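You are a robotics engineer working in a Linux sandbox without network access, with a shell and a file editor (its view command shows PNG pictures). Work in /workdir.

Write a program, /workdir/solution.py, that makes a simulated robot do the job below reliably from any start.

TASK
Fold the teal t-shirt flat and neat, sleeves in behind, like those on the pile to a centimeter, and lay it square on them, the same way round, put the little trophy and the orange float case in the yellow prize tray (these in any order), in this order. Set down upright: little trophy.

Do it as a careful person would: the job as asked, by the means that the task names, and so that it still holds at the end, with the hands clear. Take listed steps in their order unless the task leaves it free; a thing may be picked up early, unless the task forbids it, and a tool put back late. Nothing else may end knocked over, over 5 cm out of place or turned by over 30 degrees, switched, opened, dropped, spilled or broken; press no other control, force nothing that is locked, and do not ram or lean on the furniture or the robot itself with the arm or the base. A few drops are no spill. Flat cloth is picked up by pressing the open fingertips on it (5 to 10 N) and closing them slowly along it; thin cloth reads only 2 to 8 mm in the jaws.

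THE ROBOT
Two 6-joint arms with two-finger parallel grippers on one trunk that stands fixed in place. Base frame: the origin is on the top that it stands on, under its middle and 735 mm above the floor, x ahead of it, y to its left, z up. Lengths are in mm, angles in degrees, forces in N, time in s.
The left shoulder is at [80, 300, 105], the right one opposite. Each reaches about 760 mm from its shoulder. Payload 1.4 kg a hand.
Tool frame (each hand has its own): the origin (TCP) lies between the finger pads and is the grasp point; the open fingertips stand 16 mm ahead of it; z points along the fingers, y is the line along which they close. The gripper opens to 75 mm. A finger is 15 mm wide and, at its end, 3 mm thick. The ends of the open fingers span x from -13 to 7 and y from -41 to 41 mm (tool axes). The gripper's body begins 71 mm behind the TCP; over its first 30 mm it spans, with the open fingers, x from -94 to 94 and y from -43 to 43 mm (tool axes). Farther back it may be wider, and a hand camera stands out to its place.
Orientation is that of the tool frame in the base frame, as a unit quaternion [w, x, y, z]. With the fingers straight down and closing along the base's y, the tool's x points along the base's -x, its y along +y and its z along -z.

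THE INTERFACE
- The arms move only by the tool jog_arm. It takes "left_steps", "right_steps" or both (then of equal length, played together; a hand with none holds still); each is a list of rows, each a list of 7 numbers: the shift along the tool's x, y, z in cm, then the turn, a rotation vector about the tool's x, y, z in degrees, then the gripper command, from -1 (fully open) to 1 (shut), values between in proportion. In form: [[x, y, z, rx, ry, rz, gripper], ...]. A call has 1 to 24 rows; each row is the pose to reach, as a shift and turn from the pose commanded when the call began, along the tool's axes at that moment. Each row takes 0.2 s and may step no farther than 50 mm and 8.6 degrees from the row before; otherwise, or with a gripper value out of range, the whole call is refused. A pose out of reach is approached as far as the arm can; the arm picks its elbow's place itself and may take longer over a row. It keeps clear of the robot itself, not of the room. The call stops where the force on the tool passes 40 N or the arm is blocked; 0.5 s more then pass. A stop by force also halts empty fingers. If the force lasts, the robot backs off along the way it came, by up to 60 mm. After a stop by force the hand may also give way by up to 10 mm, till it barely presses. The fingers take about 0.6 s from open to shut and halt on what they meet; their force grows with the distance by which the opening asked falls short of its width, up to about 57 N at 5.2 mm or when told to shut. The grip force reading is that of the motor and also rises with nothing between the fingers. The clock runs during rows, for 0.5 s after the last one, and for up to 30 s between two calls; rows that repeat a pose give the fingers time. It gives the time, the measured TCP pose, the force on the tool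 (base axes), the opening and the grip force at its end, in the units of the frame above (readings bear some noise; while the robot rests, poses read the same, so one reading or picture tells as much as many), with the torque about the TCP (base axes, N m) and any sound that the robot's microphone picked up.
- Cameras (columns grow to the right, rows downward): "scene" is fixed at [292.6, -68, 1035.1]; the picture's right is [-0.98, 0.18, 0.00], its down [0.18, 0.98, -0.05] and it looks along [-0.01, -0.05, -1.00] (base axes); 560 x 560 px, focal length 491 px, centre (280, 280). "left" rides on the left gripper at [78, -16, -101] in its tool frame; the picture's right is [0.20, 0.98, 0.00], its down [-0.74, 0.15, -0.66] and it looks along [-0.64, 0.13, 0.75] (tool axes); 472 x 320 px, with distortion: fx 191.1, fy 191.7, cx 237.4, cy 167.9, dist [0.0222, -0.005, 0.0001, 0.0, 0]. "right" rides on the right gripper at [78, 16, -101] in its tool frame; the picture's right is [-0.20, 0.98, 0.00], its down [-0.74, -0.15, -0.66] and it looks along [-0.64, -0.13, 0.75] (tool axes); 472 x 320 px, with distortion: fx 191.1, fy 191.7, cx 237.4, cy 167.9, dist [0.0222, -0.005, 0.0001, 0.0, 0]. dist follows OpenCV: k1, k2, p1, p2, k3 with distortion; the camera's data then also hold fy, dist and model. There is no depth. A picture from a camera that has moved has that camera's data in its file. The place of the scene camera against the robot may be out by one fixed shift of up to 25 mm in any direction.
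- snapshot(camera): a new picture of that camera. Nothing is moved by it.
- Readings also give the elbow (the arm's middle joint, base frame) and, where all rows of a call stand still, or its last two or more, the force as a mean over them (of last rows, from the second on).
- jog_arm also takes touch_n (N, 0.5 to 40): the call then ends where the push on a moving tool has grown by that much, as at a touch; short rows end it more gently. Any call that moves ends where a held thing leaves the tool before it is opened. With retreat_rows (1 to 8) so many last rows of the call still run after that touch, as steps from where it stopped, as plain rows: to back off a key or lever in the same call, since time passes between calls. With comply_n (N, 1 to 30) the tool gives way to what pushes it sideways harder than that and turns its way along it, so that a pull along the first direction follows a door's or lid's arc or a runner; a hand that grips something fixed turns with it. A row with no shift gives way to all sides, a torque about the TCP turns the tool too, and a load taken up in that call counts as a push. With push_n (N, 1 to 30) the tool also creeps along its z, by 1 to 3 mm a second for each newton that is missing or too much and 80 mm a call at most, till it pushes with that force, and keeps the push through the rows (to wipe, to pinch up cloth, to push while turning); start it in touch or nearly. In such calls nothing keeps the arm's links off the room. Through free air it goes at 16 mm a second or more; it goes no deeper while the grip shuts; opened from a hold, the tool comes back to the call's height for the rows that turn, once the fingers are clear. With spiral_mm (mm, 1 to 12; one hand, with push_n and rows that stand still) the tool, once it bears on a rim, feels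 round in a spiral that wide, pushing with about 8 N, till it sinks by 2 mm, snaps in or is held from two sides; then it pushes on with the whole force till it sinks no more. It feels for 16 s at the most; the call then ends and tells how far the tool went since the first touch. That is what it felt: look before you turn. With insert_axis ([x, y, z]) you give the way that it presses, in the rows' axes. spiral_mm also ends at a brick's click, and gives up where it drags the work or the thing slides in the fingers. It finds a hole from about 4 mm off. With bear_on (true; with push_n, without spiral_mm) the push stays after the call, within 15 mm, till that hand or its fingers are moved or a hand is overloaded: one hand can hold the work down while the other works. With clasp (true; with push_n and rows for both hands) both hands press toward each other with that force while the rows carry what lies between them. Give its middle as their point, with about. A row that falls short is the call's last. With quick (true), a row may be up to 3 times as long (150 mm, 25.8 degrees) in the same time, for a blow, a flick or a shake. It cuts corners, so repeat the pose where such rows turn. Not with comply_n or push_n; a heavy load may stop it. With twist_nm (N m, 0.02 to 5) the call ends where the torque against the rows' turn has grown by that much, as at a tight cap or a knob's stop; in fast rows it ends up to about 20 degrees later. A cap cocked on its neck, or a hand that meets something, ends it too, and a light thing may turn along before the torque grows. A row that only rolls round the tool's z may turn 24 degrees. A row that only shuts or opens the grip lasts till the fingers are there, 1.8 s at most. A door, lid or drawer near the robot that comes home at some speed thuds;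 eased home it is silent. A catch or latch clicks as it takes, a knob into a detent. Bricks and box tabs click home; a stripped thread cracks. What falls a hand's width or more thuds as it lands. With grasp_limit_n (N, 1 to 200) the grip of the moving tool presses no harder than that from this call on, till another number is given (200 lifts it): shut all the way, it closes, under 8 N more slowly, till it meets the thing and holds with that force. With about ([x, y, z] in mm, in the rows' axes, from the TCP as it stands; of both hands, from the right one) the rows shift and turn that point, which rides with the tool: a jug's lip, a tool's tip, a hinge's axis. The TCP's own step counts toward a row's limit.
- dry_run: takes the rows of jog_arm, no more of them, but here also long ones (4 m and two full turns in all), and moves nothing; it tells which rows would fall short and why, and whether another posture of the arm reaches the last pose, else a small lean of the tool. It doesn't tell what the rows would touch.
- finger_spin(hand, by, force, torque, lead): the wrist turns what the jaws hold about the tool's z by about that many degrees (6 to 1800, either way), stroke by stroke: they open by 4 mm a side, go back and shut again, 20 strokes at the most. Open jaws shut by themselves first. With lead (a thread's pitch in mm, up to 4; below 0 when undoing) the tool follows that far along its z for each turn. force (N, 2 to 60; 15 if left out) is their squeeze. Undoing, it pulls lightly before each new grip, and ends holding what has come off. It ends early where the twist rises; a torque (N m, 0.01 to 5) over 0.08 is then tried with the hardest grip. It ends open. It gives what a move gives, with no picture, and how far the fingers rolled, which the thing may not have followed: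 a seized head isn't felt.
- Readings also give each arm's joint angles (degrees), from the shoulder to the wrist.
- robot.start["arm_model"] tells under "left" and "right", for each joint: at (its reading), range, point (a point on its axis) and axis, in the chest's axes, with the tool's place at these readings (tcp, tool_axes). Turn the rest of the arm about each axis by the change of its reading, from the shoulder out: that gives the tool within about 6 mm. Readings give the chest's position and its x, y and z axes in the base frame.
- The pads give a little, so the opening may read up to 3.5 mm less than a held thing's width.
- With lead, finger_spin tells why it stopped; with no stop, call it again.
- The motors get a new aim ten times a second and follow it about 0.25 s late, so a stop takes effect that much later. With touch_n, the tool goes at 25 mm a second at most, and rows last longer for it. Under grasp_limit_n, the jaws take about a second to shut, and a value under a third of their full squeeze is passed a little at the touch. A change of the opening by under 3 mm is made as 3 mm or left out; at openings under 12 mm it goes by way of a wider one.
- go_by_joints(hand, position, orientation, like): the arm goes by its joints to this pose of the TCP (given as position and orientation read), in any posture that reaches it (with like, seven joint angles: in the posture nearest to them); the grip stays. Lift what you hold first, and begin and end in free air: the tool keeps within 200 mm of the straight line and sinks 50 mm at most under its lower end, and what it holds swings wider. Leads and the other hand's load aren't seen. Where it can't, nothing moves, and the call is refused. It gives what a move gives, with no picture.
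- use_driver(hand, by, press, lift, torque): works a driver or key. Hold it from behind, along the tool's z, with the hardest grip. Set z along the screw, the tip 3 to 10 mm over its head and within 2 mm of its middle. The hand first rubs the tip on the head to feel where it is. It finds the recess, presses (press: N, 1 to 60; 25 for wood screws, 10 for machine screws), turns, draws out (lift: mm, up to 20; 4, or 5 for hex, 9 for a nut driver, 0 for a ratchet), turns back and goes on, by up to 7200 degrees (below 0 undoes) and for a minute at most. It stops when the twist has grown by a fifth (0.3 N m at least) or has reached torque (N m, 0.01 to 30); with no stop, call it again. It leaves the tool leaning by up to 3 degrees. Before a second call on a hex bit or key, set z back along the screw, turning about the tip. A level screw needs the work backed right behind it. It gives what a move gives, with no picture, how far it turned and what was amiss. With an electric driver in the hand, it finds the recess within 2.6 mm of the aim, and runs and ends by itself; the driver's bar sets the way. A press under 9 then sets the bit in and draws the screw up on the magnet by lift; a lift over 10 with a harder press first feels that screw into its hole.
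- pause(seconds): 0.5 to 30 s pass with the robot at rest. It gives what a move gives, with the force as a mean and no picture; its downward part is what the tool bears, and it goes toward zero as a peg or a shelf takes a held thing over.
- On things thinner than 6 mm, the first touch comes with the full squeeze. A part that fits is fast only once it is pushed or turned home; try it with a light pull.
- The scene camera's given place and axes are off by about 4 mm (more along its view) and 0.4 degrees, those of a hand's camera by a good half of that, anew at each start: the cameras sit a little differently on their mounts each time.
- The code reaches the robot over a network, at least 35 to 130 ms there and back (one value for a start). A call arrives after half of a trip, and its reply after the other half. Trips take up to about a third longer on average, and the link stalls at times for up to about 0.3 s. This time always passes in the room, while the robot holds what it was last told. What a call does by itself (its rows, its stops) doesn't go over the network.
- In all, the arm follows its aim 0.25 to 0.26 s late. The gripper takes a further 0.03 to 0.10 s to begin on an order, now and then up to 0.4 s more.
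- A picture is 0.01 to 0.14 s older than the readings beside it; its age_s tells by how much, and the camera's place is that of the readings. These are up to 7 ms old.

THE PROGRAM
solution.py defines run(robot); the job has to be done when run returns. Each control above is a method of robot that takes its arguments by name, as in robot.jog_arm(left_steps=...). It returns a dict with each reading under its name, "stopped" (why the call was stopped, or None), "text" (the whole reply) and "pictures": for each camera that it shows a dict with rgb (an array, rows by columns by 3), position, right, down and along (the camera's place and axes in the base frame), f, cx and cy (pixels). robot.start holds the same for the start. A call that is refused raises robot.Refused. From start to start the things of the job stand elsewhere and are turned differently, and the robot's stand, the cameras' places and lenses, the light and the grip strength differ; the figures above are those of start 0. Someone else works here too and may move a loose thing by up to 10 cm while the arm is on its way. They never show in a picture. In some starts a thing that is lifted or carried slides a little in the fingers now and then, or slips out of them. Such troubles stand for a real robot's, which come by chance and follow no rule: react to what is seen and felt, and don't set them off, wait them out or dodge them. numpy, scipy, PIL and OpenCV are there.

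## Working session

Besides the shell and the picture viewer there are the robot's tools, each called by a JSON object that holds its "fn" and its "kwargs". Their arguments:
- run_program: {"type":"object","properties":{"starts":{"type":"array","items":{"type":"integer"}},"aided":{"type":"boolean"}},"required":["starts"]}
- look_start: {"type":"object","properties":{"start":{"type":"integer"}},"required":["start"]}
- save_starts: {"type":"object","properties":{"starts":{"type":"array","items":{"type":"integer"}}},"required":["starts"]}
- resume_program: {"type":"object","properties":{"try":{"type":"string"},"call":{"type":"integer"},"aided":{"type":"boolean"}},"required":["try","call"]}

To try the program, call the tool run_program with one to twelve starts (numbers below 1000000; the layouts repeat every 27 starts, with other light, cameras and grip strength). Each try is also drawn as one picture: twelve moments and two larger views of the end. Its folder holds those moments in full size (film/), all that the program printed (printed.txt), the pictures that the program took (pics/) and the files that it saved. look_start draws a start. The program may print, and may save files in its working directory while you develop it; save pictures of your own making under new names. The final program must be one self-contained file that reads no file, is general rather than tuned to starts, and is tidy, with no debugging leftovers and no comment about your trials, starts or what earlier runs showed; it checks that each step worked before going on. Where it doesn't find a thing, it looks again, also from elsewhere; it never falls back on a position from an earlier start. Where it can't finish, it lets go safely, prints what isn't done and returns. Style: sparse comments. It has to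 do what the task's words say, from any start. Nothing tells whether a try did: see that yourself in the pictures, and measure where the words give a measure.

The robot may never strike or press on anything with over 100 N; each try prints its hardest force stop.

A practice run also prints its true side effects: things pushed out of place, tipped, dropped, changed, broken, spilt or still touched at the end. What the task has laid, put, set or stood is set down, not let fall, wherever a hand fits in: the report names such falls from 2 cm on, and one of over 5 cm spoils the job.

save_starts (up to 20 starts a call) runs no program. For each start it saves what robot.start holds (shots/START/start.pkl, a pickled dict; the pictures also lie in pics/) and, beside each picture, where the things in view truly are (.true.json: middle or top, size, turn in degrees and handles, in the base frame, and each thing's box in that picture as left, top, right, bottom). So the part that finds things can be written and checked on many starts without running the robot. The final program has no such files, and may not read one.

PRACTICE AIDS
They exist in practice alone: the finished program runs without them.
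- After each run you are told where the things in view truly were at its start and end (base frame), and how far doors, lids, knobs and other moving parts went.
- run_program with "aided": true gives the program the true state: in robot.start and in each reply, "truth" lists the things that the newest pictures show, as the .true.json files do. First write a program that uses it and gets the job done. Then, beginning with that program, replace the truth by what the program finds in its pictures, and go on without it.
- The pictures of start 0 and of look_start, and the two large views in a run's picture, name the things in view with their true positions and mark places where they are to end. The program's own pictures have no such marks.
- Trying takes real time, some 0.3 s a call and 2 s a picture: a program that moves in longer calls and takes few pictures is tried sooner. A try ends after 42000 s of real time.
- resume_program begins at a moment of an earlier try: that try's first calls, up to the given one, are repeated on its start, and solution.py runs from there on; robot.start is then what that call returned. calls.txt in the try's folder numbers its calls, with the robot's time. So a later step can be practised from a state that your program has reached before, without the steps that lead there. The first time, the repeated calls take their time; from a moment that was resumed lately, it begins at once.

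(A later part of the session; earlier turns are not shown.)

View /workdir/dev/o2.png

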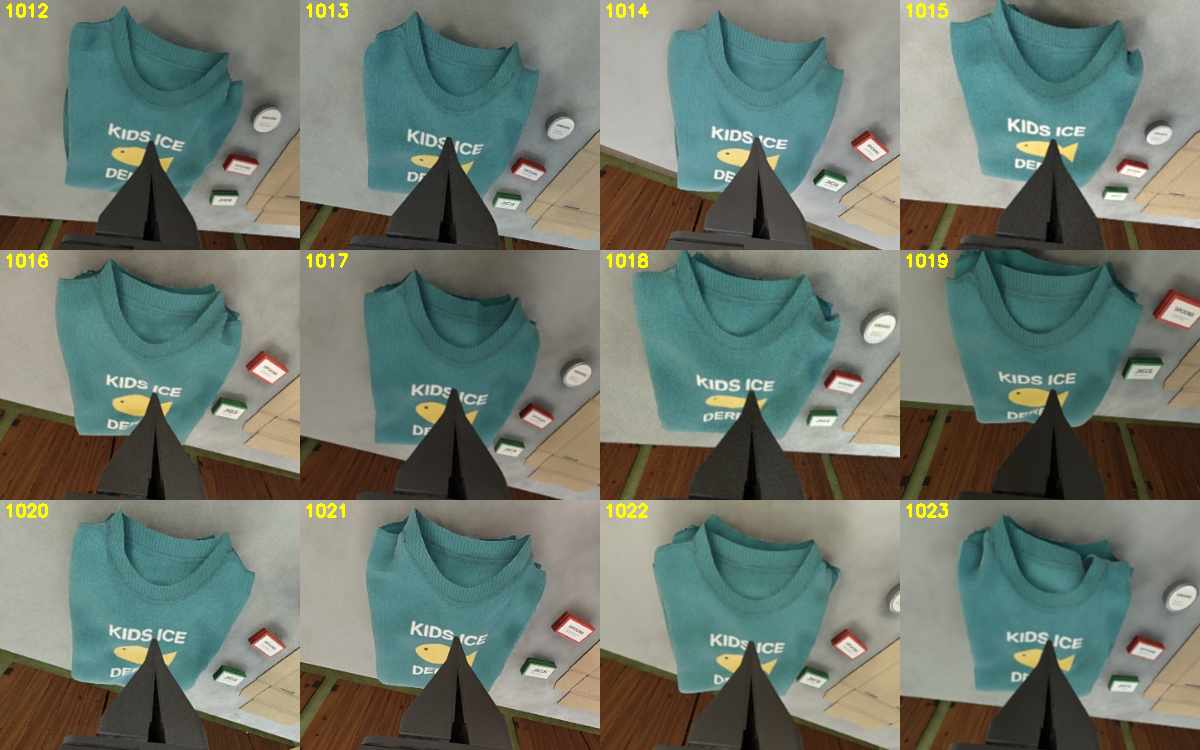

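View /workdir/dev/o.png

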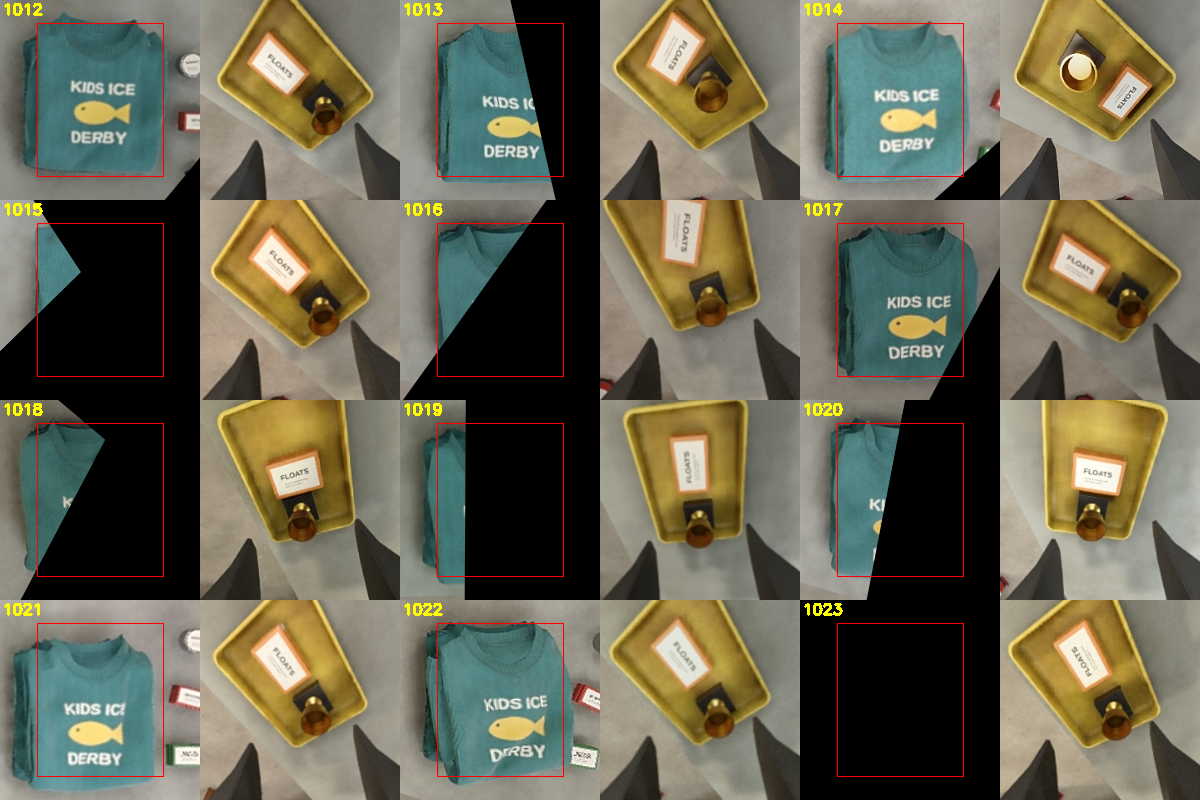

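```bash
cd /workdir; cmp solution.py dev/final_069.py && echo same; wc -l solution.py; python -c "import ast;ast.parse(open('solution.py').read());print('parses')"; grep -nE "open\(|pickle|truth|imread|imwrite|np\.load|np\.save" solution.py; grep -n "#" solution.py | head -80; ls; ls -t tries 2>/dev/null | head -20
```

```text
same
1666 solution.py
parses
16:# Hulls in the tool frame: a shut finger, the gripper's body and its camera.
88:    # Spread of the errors: joint offsets, sag per N m, the arm's stand, the camera's mount.
180:# Half of the open shirt's outline: (along from the neck, across from the middle).
201:        # What is about grey shows the camera's colour cast.
367:    # Each picture may also be off by itself, as the joints stick and slip.
702:# Convex parts, each with its colour; later ones hide earlier ones.
706:# In the tray the trophy mirrors the yellow, all but the top of its base.
786:        # Any dark patch looks like the trophy's base, so its cup has to show as well.
875:# The outline of a t-shirt of the pile, with its collar toward -u.
879:# Where the fingertips go over a folded t-shirt, and which way the camera looks: on the table, and on top of the pile.
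951:# For the sleeve and the hem of a side: the heights of their way and of its end, and where the first and the second side is bent.
953:# A side is first laid this much short, and then drawn in by what the picture shows.
957:# Where the open fingers come down, their axes and opening, their way while closing, and the way farther into the cloth.
1023:        # Fingers that stall on the table look as if they held cloth, but they hardly squeeze.
1077:            # The collar alone tells little of the turn, so the hem is taken to have stayed.
1119:    # The second fold makes up for the first, but a hem drawn in farther than usual gets a pleat.
1187:        # A fold that is too narrow already has a pleat in it, which opening it out again takes away.
1273:    # The packet lags behind the hand, in its turn less so while it also slides.
1405:    # Where the lower half is the narrower one, the fingers have to bite deeper to get it.
1415:# High enough to clear the tray's rim even after a slide in the fingers, and no higher.
1595:        # The held thing hides the tray's far rim at the end of the way, but not shortly before.
dev
pics
runs
shots
solution.py
start0
```

View /workdir/dev/o2.png

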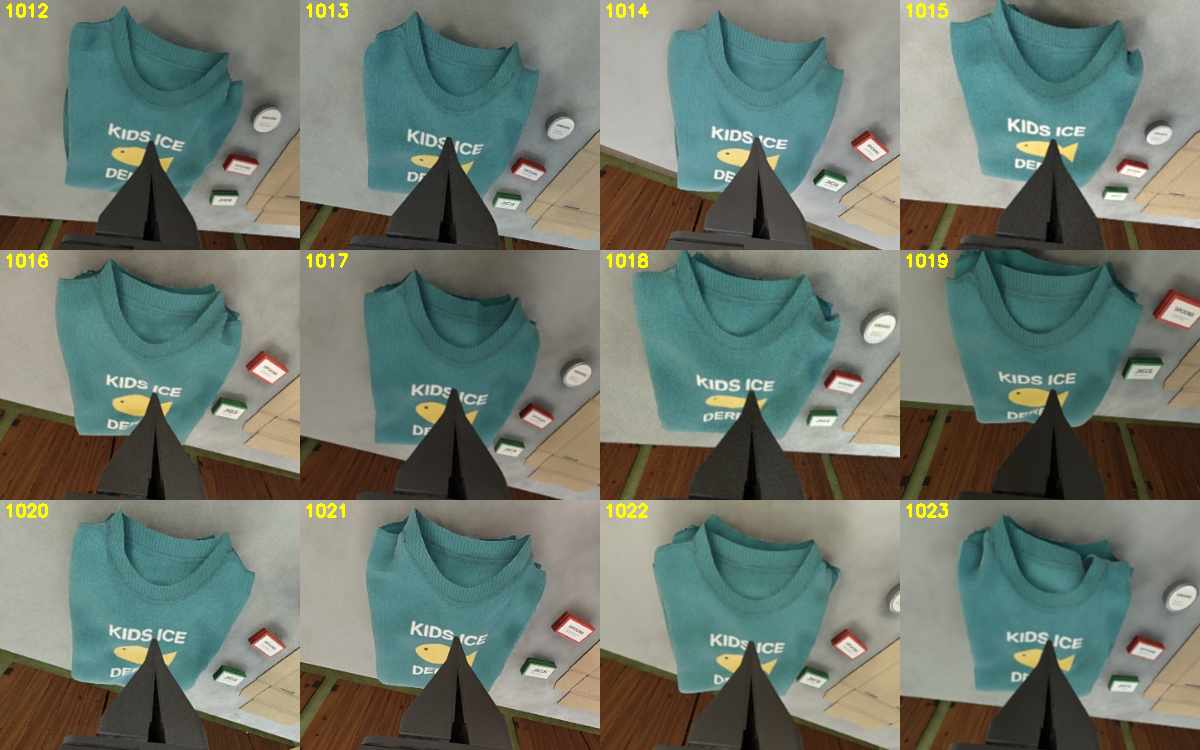

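View /workdir/dev/o.png

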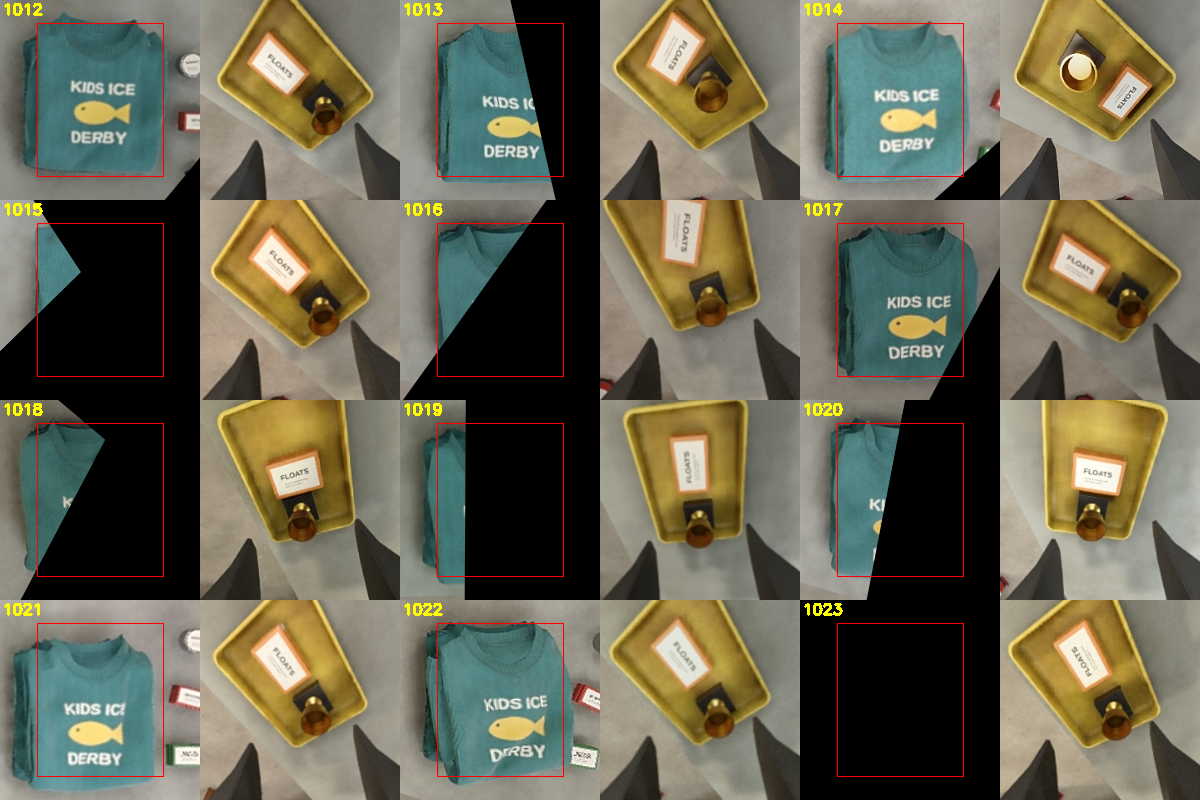

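```bash
cd /workdir; ls -t runs | head -16; d=$(ls -td runs/* | head -1); ls $d; ls -R $d | head -40
```

```text
069_start1016
069_start1018
069_start1015
069_start1019
069_start1014
069_start1013
069_start1012
069_start1020
069_start1017
069_start1022
069_start1023
069_start1021
068_start200
068_start203
068_start210
068_start206
calls.txt
film
film.png
pics
printed.txt
solution.py
runs/069_start1016:
calls.txt
film
film.png
pics
printed.txt
solution.py

runs/069_start1016/film:
00_0s.png
01_31s.png
02_60s.png
03_81s.png
04_91s.png
05_121s.png
06_140s.png
07_188s.png
08_246s.png
09_273s.png
10_307s.png
11_332s.png

runs/069_start1016/pics:
000_left.json
000_left.png
000_right.json
000_right.png
000_scene.json
000_scene.png
003_scene.json
003_scene.png
005_left.json
005_left.png
007_left.json
007_left.png
010_left.json
010_left.png
012_left.json
012_left.png
014_left.json
```

```bash
cd /workdir; sed -n 945,1415p solution.py
```

```text
    return pose, size


EDGE, NORMAL = edge_points(OUTLINE, 6)
SLEEVE_TIP, HEM_CORNER = HALF[8], HALF[11]
HALF_STRIP, FOLD_Z = 86.0, (5, 8)
# For the sleeve and the hem of a side: the heights of their way and of its end, and where the first and the second side is bent.
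FLAP_TOP, FLAP_END, FLAP_LINES = (95, 48), (22, 24), np.array([(94.5, 84.5), (97.5, 80.5)])
# A side is first laid this much short, and then drawn in by what the picture shows.
SHORT = np.array([12, 18])
STRIP_LOOKS = (55, 0, 180), (160, 0, 0), (310, 0, 0)

# Where the open fingers come down, their axes and opening, their way while closing, and the way farther into the cloth.
Pinch = namedtuple('Pinch', 'xy R gap shift deeper')


def hover(bot, aims):
    """Brings the fingertips exactly over their places on the cloth."""
    for arm, aim in aims.items():
        if np.linalg.norm(arm.aim.tip - aim.tip) > 60:
            bot.travel(arm, aim.tip + 65 * Z, aim.R)
    for height in (34, 22, 17):
        bot.move({arm: [aim.shifted(height * Z)] for arm, aim in aims.items()})
        if bot.trim(aims) < 2 and height < 30:
            break


def touch_down(bot, aims):
    hover(bot, aims)
    bot.move({arm: [aim.shifted(6 * Z), aim.but(press=2.5)] for arm, aim in aims.items()})
    for arm in aims:
        arm.aim = arm.aim.but(tip=with_z(arm.aim.tip, bot.where(arm)[0][2]))


def rise(bot, arms, height=55):
    bot.move({arm: [arm.aim.shifted(z * Z, press=0) for z in (2, 18, height)] for arm in arms})


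def slide(bot, pose, goal, spots, z):
    """Presses lightly on the cloth at each arm's spot and slides it to the goal."""
    aims, ways = {}, {}
    for arm, uv in spots.items():
        for farther in range(0, 100, 10):
            a, b = (with_z(placed(at, np.add(uv, [farther, 0])), z) for at in (pose, goal))
            far = max((a, b), key=arm.distance)
            aims[arm] = Aim(a, upright(arm, far + 20 * Z, roll=-0.6 * bearing(far[:2] - arm.base) * (uv[0] < 150)), 30, 0)
            if not any(arm.cramped(tip, aims[arm].R) for tip in (a, b)):
                break
        ways[arm] = (b - a) * (1 + 7 / (np.linalg.norm(b - a) + 3))
    touch_down(bot, aims)
    bot.move({arm: [arm.aim.but(press=3.5), arm.aim.shifted(way, press=3.5)] for arm, way in ways.items()}, step=20)
    rise(bot, spots)
    bot.park(*spots)


def shut(bot, ways):
    """Closes the fingers on cloth; a layer that springs out of them ends the call early, and the rest follows."""
    try:
        bot.move(ways)
    except Slip:
        bot.move({arm: way[-2:] for arm, way in ways.items()})


def shut_along(bot, shifts, press):
    k = int(max(arm.aim.gap for arm in shifts) / 7)
    shut(bot, {arm: [arm.aim.shifted(with_z(shift, 0) * i / k, gap=arm.aim.gap * (1 - i / k), press=press) for i in [*range(k + 1), k]]
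               for arm, shift in shifts.items()})


def pinch(bot, pinches, z=0.0, least=0.9):
    """Pinches up the cloth with each hand, and tells where its two fingertips came down."""
    touched, left = {}, pinches
    for attempt in range(4):
        touch_down(bot, {arm: Aim(with_z(p.xy + 5 * attempt * p.deeper, z), p.R, p.gap, 0) for arm, p in left.items()})
        for arm, p in left.items():
            tip, R = bot.where(arm)
            touched[arm] = tip[:2] + np.outer([1, -1], R[:2, 1]) * p.gap / 2
        shut_along(bot, {arm: p.shift for arm, p in left.items()}, 6 + attempt)
        # Fingers that stall on the table look as if they held cloth, but they hardly squeeze.
        left = {arm: p for arm, p in left.items() if bot.opening(arm) < least or bot.squeeze(arm) < 4}
        if not left:
            return touched
        bot.move({arm: [arm.aim.shifted(3 * Z, gap=p.gap, press=0), arm.aim.shifted(25 * Z, gap=p.gap, press=0)] for arm, p in left.items()})
    raise Trouble('the cloth could not be pinched up')


def holding(bot, arms):
    return all(bot.opening(arm) > 0.4 for arm in arms)


def check_held(bot, arms):
    if not holding(bot, arms):
        raise Slip('the cloth slipped out of the fingers')


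def let_go(bot, ways, gap):
    """Opens the hands and draws them out along their ways, which strokes the pinched cloth flat."""
    bot.move({arm: [arm.aim.shifted(with_z(way * share, z), gap=gap) for share, z in ((0, 1), (0, 2), (1, 7), (1, 25), (1, 60))]
              for arm, way in ways.items()}, step=30)
    views = [bot.look(arm) for arm in ways]
    bot.park(*ways)
    return views


class Shirt:
    """The t-shirt on the table: its pose, and those of its edges that lie still."""

    def __init__(self, pose):
        self.pose, self.points, self.normals, self.heights = pose, EDGE, NORMAL, np.full((len(EDGE), 2), 3.0)
        self.half = {1: None, -1: None}

    def fit(self, views, guess):
        return fit_pose(views, guess, self.points, self.normals, self.heights.T)

    def track(self, bot, guess=None):
        """Finds the pose anew and gives the pictures; a hand looks too where the scene camera sees it badly."""
        guess, views = self.pose if guess is None else guess, [bot.scene()]
        if bot.oblique or self.fit(views, guess)[1].mean() < 0.45:
            views += packet_views(bot, guess, 25, STRIP_LOOKS)
        self.pose, fitting = self.fit(views, guess)
        if fitting.mean() < 0.25:
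            raise Trouble('the t-shirt does not lie as it should')
        return views

    def follow(self, view):
        """Follows the cloth while the arms may hide it; tells whether enough of it was seen."""
        pose, fitting = self.fit([view], self.pose)
        across = fitting * self.normals[:, 1] ** 2
        if across.sum() < 4.5 or fitting.mean() < 0.09 + 0.006 * np.linalg.norm(pose[:2] - self.pose[:2]):
            return False
        middle = np.average(self.points[:, 0], weights=across)
        if middle < 60:
            # The collar alone tells little of the turn, so the hem is taken to have stayed.
            angle = local(pose, placed(self.pose, [420, 0]))[1] / (420 - middle)
            pose = np.r_[placed(pose, [0, -middle * angle]), pose[2] + np.degrees(angle)]
        self.pose = pose
        return True

    def lift_side(self, side):
        still = self.points[:, 1] * side < 60
        self.points, self.normals, self.heights = self.points[still], self.normals[still], self.heights[still]

    def add_fold(self, views, side):
        us = np.arange(20.0, 426, 6)
        vs = side_line(views, self.pose, us, side * (HALF_STRIP + 4), FOLD_Z, 30)
        seen = np.isfinite(vs)
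        if seen.mean() < 0.5:
            raise Trouble('a side did not fold in')
        self.points = np.vstack([self.points, np.c_[us, vs][seen]])
        self.normals = np.vstack([self.normals, np.tile([0, side], (seen.sum(), 1))])
        self.heights = np.vstack([self.heights, np.tile(FOLD_Z, (seen.sum(), 1))])
        self.half[side] = side * np.interp(np.arange(437), us[seen], vs[seen])


def folding_place(bot, shirt, side, things):
    """Where both hands reach a side of the t-shirt best, with the cloth clear of all else, and what that costs."""
    arm, other = bot.arms[::side]
    edge = shirt.points[::2]
    best = np.inf, None
    for x in range(60, 140, 5):
        for y in range(-100, 101, 5):
            goal = np.array([x, y, 0.0])
            gap = clearance(placed(goal, edge), things)
            cost = (0.5 * max(0, other.distance(placed(goal, [424, 154 * side])) - 595) + 0.03 * np.linalg.norm(goal[:2] - shirt.pose[:2])
                    + max(0, 145 - arm.distance(placed(goal, SLEEVE_TIP * [1, side]))) + 2.5 * max(0, 14 - gap) + 0.05 * abs(y))
            if cost < best[0]:
                best = cost, goal
    return best


def excess_width(view, shirt, side, expected):
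    """How much too far out the new fold lies, near the sleeve and near the hem."""
    us = np.arange(60, 390, 6)
    share = ramp(us, 110, 330)
    # The second fold makes up for the first, but a hem drawn in farther than usual gets a pleat.
    wanted = HALF_STRIP if shirt.half[-side] is None else HALF_STRIP + np.clip(HALF_STRIP - shirt.half[-side][us], 7 * (share - 1), 7)
    A = np.c_[1 - share, share]
    over = side * side_line([view], shirt.pose, us, side * (HALF_STRIP + 8), FOLD_Z, 30) - wanted - 3 * ramp(us, 200, 380) - A @ expected
    seen = np.abs(np.nan_to_num(over, nan=99)) < 20
    A = np.vstack([A[seen] / 6, [[0.2, 0], [0, 0.2], [0.2, -0.2]]])
    return expected + np.linalg.lstsq(A, np.r_[over[seen] / 6, 0, 0, 0], rcond=None)[0]


def edge_pinch(views, at, out, most):
    """A place for pinching the cloth's edge, moved inward where the pictures show that the edge lies farther in."""
    points = at - 50 * out + np.outer(np.arange(-8, 9, 4), [-out[1], out[0]])
    offsets = edge_offsets(views, points, np.tile(out, (len(points), 1)), (3, 6), 90)
    return at + out * np.clip(np.nanmedian(np.r_[offsets - 57, 0]), -most, 0)


def fold_side(bot, shirt, side, dropped=()):
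    """Lays one side with its sleeve over the back: the near hand takes the sleeve, the far one the hem.

    If the cloth slips early, it is laid back and None is given; a second go gets the pictures of it as `dropped`."""
    arm, other = hands = bot.arms[::side]
    second = shirt.half[-side] is not None

    def spot(u, v):
        return placed(shirt.pose, [u, v * side])

    def way(deg):
        return unit(shirt.pose[2] + deg * side)

    sleeve = edge_pinch(dropped, spot(*SLEEVE_TIP) - 9 * way(103), way(103), 105)
    hem = edge_pinch(dropped, spot(*(HEM_CORNER - [14.5, 6])), way(105), 30)
    touched = pinch(bot, {arm: Pinch(sleeve, upright(arm, with_z(sleeve, 20), closing=bearing(way(103))), 28, -14 * way(103), -way(103)),
                          other: Pinch(hem, leaning(other, with_z(hem, 10), bearing(way(105)), 38), 28, -14 * way(105), -way(45))})
    grips = np.array([min(side * local(shirt.pose, touched[hand])[:, 1]) for hand in hands])
    starts = [hand.aim.but(press=0) for hand in hands]
    begins = [local(shirt.pose, start.tip) * [1, side] for start in starts]
    lines = FLAP_LINES[int(second)]
    tops, ends = np.clip(0.8 * (grips - lines), 25, FLAP_TOP), 2 * lines - grips + SHORT
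    if second:
        ends += 2 * np.clip([HALF_STRIP - shirt.half[-side][a:b].mean() for a, b in ((40, 180), (260, 400))], [-7, 0], 7)
    shirt.lift_side(side)

    def at(k, t):
        """The hands rise and sink about as far as they advance, so that the cloth isn't pulled along the table."""
        (u, v), start = begins[k], starts[k]
        share = max(0, t - 0.18) / 0.82 if k else t
        gone, left = (v - ends[k]) * share, (v - ends[k]) * (1 - share)
        tip = with_z(spot(u, v - gone), min(start.tip[2] + 3 + 8 * min(1, 6 * t) + gone, tops[k], FLAP_END[k] + 0.9 * (left + 12)))
        return Aim(tip, start.R if k else tilted(arm, tip, rot(Z, -26 * side * t) @ start.R, 30 * min(1, t / 0.75)), 0, 0)

    def draw(ways):
        with suppress(Slip):
            bot.move(dict(zip(hands, ways)), step=45)
        view = bot.scene()
        return view, shirt.follow(view)

    def open_out(last):
        draw([[at(k, t / 16) for t in range(last, -1, -1)] + [at(k, 0).shifted(with_z(12 * way(90), 0)), at(k, 0)] for k in (0, 1)])

    for attempt in range(2):
        for part in (range(6), range(6, 11), range(11, 15), range(15, 17)):
            view, sure = draw([[at(k, t / 16) for t in part] for k in (0, 1)])
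            if part[0] < 11 and not holding(bot, hands):
                open_out(part[2])
                let_go(bot, dict.fromkeys(hands, 15 * way(90)), 28)
                return None
        if attempt or not sure or not holding(bot, hands) or excess_width(view, shirt, side, SHORT / 2)[1] > -5:
            break
        # A fold that is too narrow already has a pleat in it, which opening it out again takes away.
        open_out(14)
        ends[1] += 8
    for expected, most, blind in ((SHORT / 2, 26, 9), (0 * SHORT, 12, 2)):
        pulls = np.clip(1.8 * excess_width(view, shirt, side, expected), 0, most) if sure else np.full(2, blind)
        if pulls.max() < 3 and not expected.any():
            break
        view, sure = draw([[hand.aim.but(tip=with_z(hand.aim.tip[:2] - pull * way(90), z))] for hand, pull, z in zip(hands, pulls, FLAP_END)])

    def release(hand, z, length):
        low = hand.aim.but(tip=with_z(hand.aim.tip, z))
        stroke = (0, 0), (0, 0), (0.5, 0), (1, 2), (1, 20), (1, 60)
        return [low] + [low.shifted(with_z(-share * length * way(90), up), gap=18) for share, up in stroke]

    bot.move({arm: release(arm, 22 if second else 17, 36), other: release(other, 15, 12)})
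    close = bot.look(other)
    bot.park(*hands)
    views = shirt.track(bot)
    shirt.add_fold(views + [close], side)
    return views


def shoulder(views, shirt, side):
    """The corner between a shoulder and the fold beside it; None if it isn't seen."""
    vs = np.arange(8.0, 76, 3)
    off = end_line(views, shirt.pose, -2, vs * side, -1, 3, 30) - np.interp(vs, HALF[:6, 1], HALF[:6, 0])
    vs = side_line(views, shirt.pose, np.arange(20.0, 50, 3), HALF_STRIP * side, FOLD_Z, 30)
    if min(np.isfinite(off).sum(), np.isfinite(vs).sum()) < 3:
        return None
    return np.array([9 + np.nanmedian(off), np.nanmedian(vs)])


def fold_in_half(bot, shirt, views):
    """Draws the shoulders low over the strip to its hem, so that the sleeves end inside and the front on top."""
    if any(shoulder(views, shirt, side) is None for side in (1, -1)):
        views = views + packet_views(bot, shirt.pose, 25, STRIP_LOOKS)
    yaw, pinches, corners = shirt.pose[2], {}, {arm: shoulder(views, shirt, arm.side) for arm in bot.arms}
    for arm in bot.arms:
        if corners[arm] is None:
            raise Trouble('a shoulder of the t-shirt was not seen')
        out = unit(yaw + 132 * arm.side)
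        pinches[arm] = Pinch(placed(shirt.pose, corners[arm]) - 10 * out, tool_axes(yaw - 138 * arm.side, 35), 38, -19 * out, -out)
    touched = pinch(bot, pinches, z=3, least=1.0)
    grips = {arm: max(local(shirt.pose, tips), key=lambda uv: uv[0]) for arm, tips in touched.items()}
    starts = {arm: local(shirt.pose, arm.aim.tip) for arm in grips}
    shoulders = np.mean([*corners.values()], 0)
    us = np.arange(240, 390)
    middle = np.polyval(np.polyfit(us, (shirt.half[1] - shirt.half[-1])[us] / 2, 1), 400)

    def at(arm, share, z):
        u, v = starts[arm]
        u += (488 + 2 * (shoulders[0] - 9) - grips[arm][0] - u) * share
        v += 7 * arm.side * min(1, 4 * share) + (middle - shoulders[1]) * share
        return Aim(with_z(placed(shirt.pose, [u, v]), z), tool_axes(yaw - (138 - 96 * share) * arm.side, 35), 0, 0)

    bot.move({arm: [at(arm, *point) for point in ((0, 12), (0.05, 30), (0.22, 51), (0.46, 61), (0.7, 66), (0.89, 66))] for arm in grips})
    check_held(bot, grips)
    bot.trim(grips)
    bot.move({arm: [at(arm, *point) for point in ((0.95, 56), (0.99, 40), (1, 20))] for arm in grips})
    let_go(bot, {arm: 22 * unit(yaw + 48 * arm.side) for arm in grips}, 22)
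    return np.r_[placed(shirt.pose, [362 + shoulders[0], middle]), yaw + 180]


def fold(bot, shirt, things):
    """Folds the t-shirt on the table, and tells about where the packet lies."""
    first = min((1, -1), key=lambda side: folding_place(bot, shirt, side, things)[0] - 2 * side)
    for side in (first, -first):
        cost, goal = folding_place(bot, shirt, side, things)
        arm, other = bot.arms[::side]
        spots = {arm: (50, 125 * side), other: (50, -125 * side)} if side == first else {other: (70, -60 * side), arm: (330, -60 * side)}
        if np.linalg.norm(goal[:2] - shirt.pose[:2]) > 6:
            slide(bot, shirt.pose, goal, spots, 0 if side == first else 4)
            shirt.track(bot, goal)
        views = fold_side(bot, shirt, side) or fold_side(bot, shirt, side, shirt.track(bot))
        if not views:
            raise Trouble('the cloth keeps slipping out of the fingers')
    return fold_in_half(bot, shirt, views)


PACKET_Z = 6, 14


def shove(bot, arm, pose, goal, z=7.0, force=4.0):
    """Presses the open fingers on the packet's middle and slides and turns it to the goal."""
    a, b = with_z(pose, z), with_z(goal, z)
    angle, length = wrapped(goal[2] - pose[2]), np.linalg.norm(b - a)
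    # The packet lags behind the hand, in its turn less so while it also slides.
    angle += np.clip(2 * angle, -6, 6) * (1 - 0.8 * min(1, length / 80)) + 0.06 * angle
    b = b + (b - a) * 9 / (length + 4)
    first, last = (bearing(p[:2] - arm.base) for p in (a, b))
    R = rot(Z, (first + last - angle) / 2) @ FINGERS_DOWN
    R = within_reach(arm, max((a, b), key=arm.distance) + 12 * Z, R)
    bot.travel(arm, a + 90 * Z, R)
    bot.move({arm: [Aim(a + 45 * Z, R, 70, 0)]})
    bot.trim([arm])
    bot.move({arm: [Aim(a + 10 * Z, R, 70, 0), Aim(a, R, 70, force - 1)]}, step=15)
    level = bot.where(arm)[0][2]
    count = int(max(abs(angle) / 7.5, np.linalg.norm(b - a) / 22)) + 1
    bot.move({arm: [Aim(with_z(a + (b - a) * t, level), rot(Z, angle * t) @ R, 70, force) for t in np.linspace(0, 1, count + 1)]})
    rise(bot, [arm], 80)
    bot.park(arm)


def packet_on_table(bot, guess, closely=True):
    """The packet's pose and size, and the pictures of it."""
    views = [bot.scene()]
    score, pose = spot_packet(views, guess, 10, 160, 30)
    if score < 0.85 or closely or bot.oblique:
        views += packet_views(bot, pose if score > 0.85 else guess, 25)
        score, pose = spot_packet(views, guess, 10, 160, 30)
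    if score < 0.5:
        raise Trouble('the folded t-shirt was not found')
    pose, size = measure_packet(views, pose, PACKET_Z)
    return pose, size, views


def move_packet(bot, pose, goal, closely=False):
    shove(bot, min(bot.arms, key=lambda arm: max(arm.distance(pose), arm.distance(goal))), pose, goal)
    return packet_on_table(bot, goal, closely)


def beside(pile):
    return np.r_[placed(pile, [0, -272]), pile[2]]


def turn_round(bot, pose, pile, things):
    """Slides the packet to a free place and turns it about the same way round as the pile."""
    spots = np.stack(np.meshgrid(np.arange(220, 380, 10.0), np.arange(-80, 160, 10.0)), -1).reshape(-1, 2)
    room = min(spots, key=lambda xy: 10 * max(0, 170 - clearance(xy, things)) + 0.2 * np.linalg.norm(xy - beside(pile)[:2])
               + max(0, min(arm.distance(xy) for arm in bot.arms) - 360))
    pose = move_packet(bot, pose, np.r_[room, pose[2]])[0]
    for _ in range(4):
        pose = move_packet(bot, pose, np.r_[room, pile[2]])[0]
        if abs(wrapped(pile[2] - pose[2])) < 20:
            return pose
    raise Trouble('the folded t-shirt could not be turned round')


def bring_beside(bot, pose, pile):
    """Slides the packet square to the pile's right."""
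    for _ in range(4):
        pose, size, views = move_packet(bot, pose, beside(pile), True)
        angle, off = abs(wrapped(pile[2] - pose[2])), np.abs(local(beside(pile), pose))
        if angle < 2.5 and off[0] < 7 and off[1] < 15:
            break
    if angle > 10 or off.max() > 30:
        raise Trouble('the folded t-shirt could not be brought to the pile')
    return pose, size, views


def edge_axes(yaw, lean):
    """Closing across the packet, with the fingers leaning toward its middle."""
    return rot(Z, yaw - 90) @ rot(Y, -lean) @ rot(Z, 90) @ FINGERS_DOWN


def take_edge(bot, arm, inner, yaw, wide):
    """Pinches the packet's left edge whole: one fingertip presses at `inner`, the other closes along the table."""
    def at(gap, z, press=0):
        R = within_reach(arm, with_z(inner, 10), edge_axes(yaw, min(35, np.degrees(np.arcsin(7 / max(gap, 10))))))
        half = R[:, 1] * np.sign(R[:2, 1] @ unit(yaw + 90)) * max(gap, 8) / 2
        return Aim(with_z(inner + half[:2], z + abs(half[2])), R, gap, press)

    bot.travel(arm, *at(wide, 90)[:2])
    for z in (55, 40):
        bot.move({arm: [at(wide, z)]})
        bot.trim([arm])
    bot.move({arm: [at(wide, 10), at(wide, 0, 3)]}, step=15)
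    z = min(0, bot.where(arm)[0][2] - at(wide, 0).tip[2])
    shut(bot, {arm: [at(gap, z, 6) for gap in (*np.arange(wide, 26, -6), 25, 21, 17, 13.5, 10, 5, 0, 0)]})


def draw_onto_pile(bot, pose, size, views, pile, inset):
    """Takes the packet by its left edge, lifts that edge over the pile and draws the rest after it."""
    arm = bot.left
    edge = np.nanmedian(np.r_[side_line(views, pose, np.arange(-28.0, 13, 4), size[1] / 2, PACKET_Z, 16), size[1] / 2])
    for deeper in inset + np.array([0, 4, 8]):
        take_edge(bot, arm, placed(pose, [3, edge - 36 - deeper]), pose[2], 48 + deeper)
        if bot.opening(arm) > 2.5:
            break
        bot.move({arm: [arm.aim.shifted(z * Z, gap=44, press=0) for z in (3, 4, 70)]})
    else:
        raise Trouble('the folded t-shirt could not be gripped')
    first, last = local(pile, bot.where(arm)[0])[1], local(pose, bot.where(arm)[0])[1] + 6
    for part in (((first, 25, 15), (first + 15, 75, 0), (-130, 112, -15), (-30, 122, -15)),
                 ((last - 45, 115, -10), (last - 15, 72, 5)), ((last, 56, 25),)):
        bot.move({arm: [Aim(with_z(placed(pile, [5, v]), z), edge_axes(pile[2], lean), 0, 0) for v, z, lean in part]}, step=25)
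        check_held(bot, [arm])
        bot.trim([arm])
    let_go(bot, {arm: 25 * unit(pile[2] + 90)}, 24)


def silhouette(views, pose, points, normal, z):
    """How far an edge on top of the pile lies outside the points, from pictures that look over it from within."""
    at, out = placed(pose, points), np.tile(placed(np.r_[0, 0, pose[2]], normal), (len(points), 1))
    offsets = []
    for view in views:
        slant = ((at - view.pos[:2]) * out).sum(1) / (view.pos[2] - z)
        found, ok = find_edges(view, at, out, z, 30)
        offsets.append(((view.ground(found, z)[:, :2] - at) * out).sum(1)[ok & (slant > 0.12) & (slant < 0.7)])
    return np.concatenate(offsets)


def overhang(bot, pile):
    """How far the uppermost t-shirt's left, right, fold and collar edges lie beyond the pile's; NaN where one isn't seen."""
    views = packet_views(bot, pile, 70, TOP_LOOKS, gap=0)
    along, across = np.arange(-75.0, 91, 5), np.arange(-64.0, 65, 4)
    collar = np.column_stack([np.interp(np.abs(across), PACKET[:6, 1], PACKET[:6, 0]), across])
    edges = [([(u, 94 * side) for u in along], (0, side), 58) for side in (1, -1)] + [([(111, v) for v in across], (1, 0), 58), (collar, (-1, 0), 52)]
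    offsets = [silhouette(views, pile, *edge) for edge in edges]
    return np.array([np.median(off) if len(off) > 5 else np.nan for off in offsets])


def stack(bot, shirt, pose, pile, things):
    pose = turn_round(bot, pose, pile, things)
    pile = fit_pile(bot, pile)
    if pile is None:
        raise Trouble('the pile of t-shirts is not where it was')
    pose, size, views = bring_beside(bot, pose, pile)
    # Where the lower half is the narrower one, the fingers have to bite deeper to get it.
    width = shirt.half[1] + shirt.half[-1]
    draw_onto_pile(bot, pose, size, views, pile, np.clip(width[126] - width[374] - 4, 0, 10))
    beyond = overhang(bot, pile)
    if np.any(np.abs(size - [229, 186]) > 12):
        raise Trouble(f'it is folded to {size[0]:.0f} by {size[1]:.0f} mm, unlike those on the pile')
    if np.isnan(beyond).sum() > 1 or np.any(np.abs(beyond) > 11):
        raise Trouble('it was not seen to lie square on the pile')


# High enough to clear the tray's rim even after a slide in the fingers, and no higher.
```

```bash
cd /workdir; cut -c1-170 runs/069_start1016/calls.txt | head -40; for d in runs/069_*; do echo $d $(wc -l < $d/calls.txt) $(tail -1 $d/calls.txt | cut -c1-60) printed:$(wc -c < $d/printed.txt); done; echo; cat runs/069_*/calls.txt | grep -iE "stop|slip|left the|thud|refus" | cut -c1-200 | head -20; cat runs/069_start1016/printed.txt | head
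```

```text
1 1.5 s go_by_joints
2 3.0 s go_by_joints
3 3.2 s snapshot
4 5.9 s go_by_joints
5 6.0 s snapshot
6 7.2 s go_by_joints
7 7.3 s snapshot
8 8.5 s go_by_joints
9 8.6 s snapshot
10 9.8 s go_by_joints
11 10.0 s snapshot
12 11.5 s go_by_joints
13 11.6 s snapshot
14 12.8 s go_by_joints
15 13.0 s snapshot
16 14.1 s go_by_joints
17 14.2 s snapshot
18 15.5 s go_by_joints
19 15.6 s snapshot
20 16.7 s go_by_joints
21 16.9 s snapshot
22 18.0 s go_by_joints
23 18.1 s snapshot
24 19.9 s go_by_joints
25 21.8 s go_by_joints
26 21.9 s snapshot
27 23.1 s go_by_joints
28 23.2 s snapshot
29 24.4 s go_by_joints
30 24.5 s snapshot
31 25.8 s go_by_joints
32 25.9 s snapshot
33 27.4 s go_by_joints
34 27.6 s snapshot
35 28.7 s go_by_joints
36 28.9 s snapshot
37 29.9 s go_by_joints
38 30.1 s snapshot
39 31.3 s go_by_joints
40 31.5 s snapshot
runs/069_start1012 305 305 341.6 s go_by_joints printed:0
runs/069_start1013 294 294 328.7 s go_by_joints printed:0
runs/069_start1014 298 298 333.3 s go_by_joints printed:0
runs/069_start1015 267 267 313.9 s go_by_joints printed:0
runs/069_start1016 273 273 331.6 s go_by_joints printed:0
runs/069_start1017 272 272 305.7 s go_by_joints printed:0
runs/069_start1018 307 307 347.8 s go_by_joints printed:0
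runs/069_start1019 259 259 300.2 s go_by_joints printed:0
runs/069_start1020 270 270 297.9 s go_by_joints printed:0
runs/069_start1021 273 273 305.8 s go_by_joints printed:0
runs/069_start1022 276 276 313.4 s go_by_joints printed:0
runs/069_start1023 275 275 310.2 s go_by_joints printed:0
```

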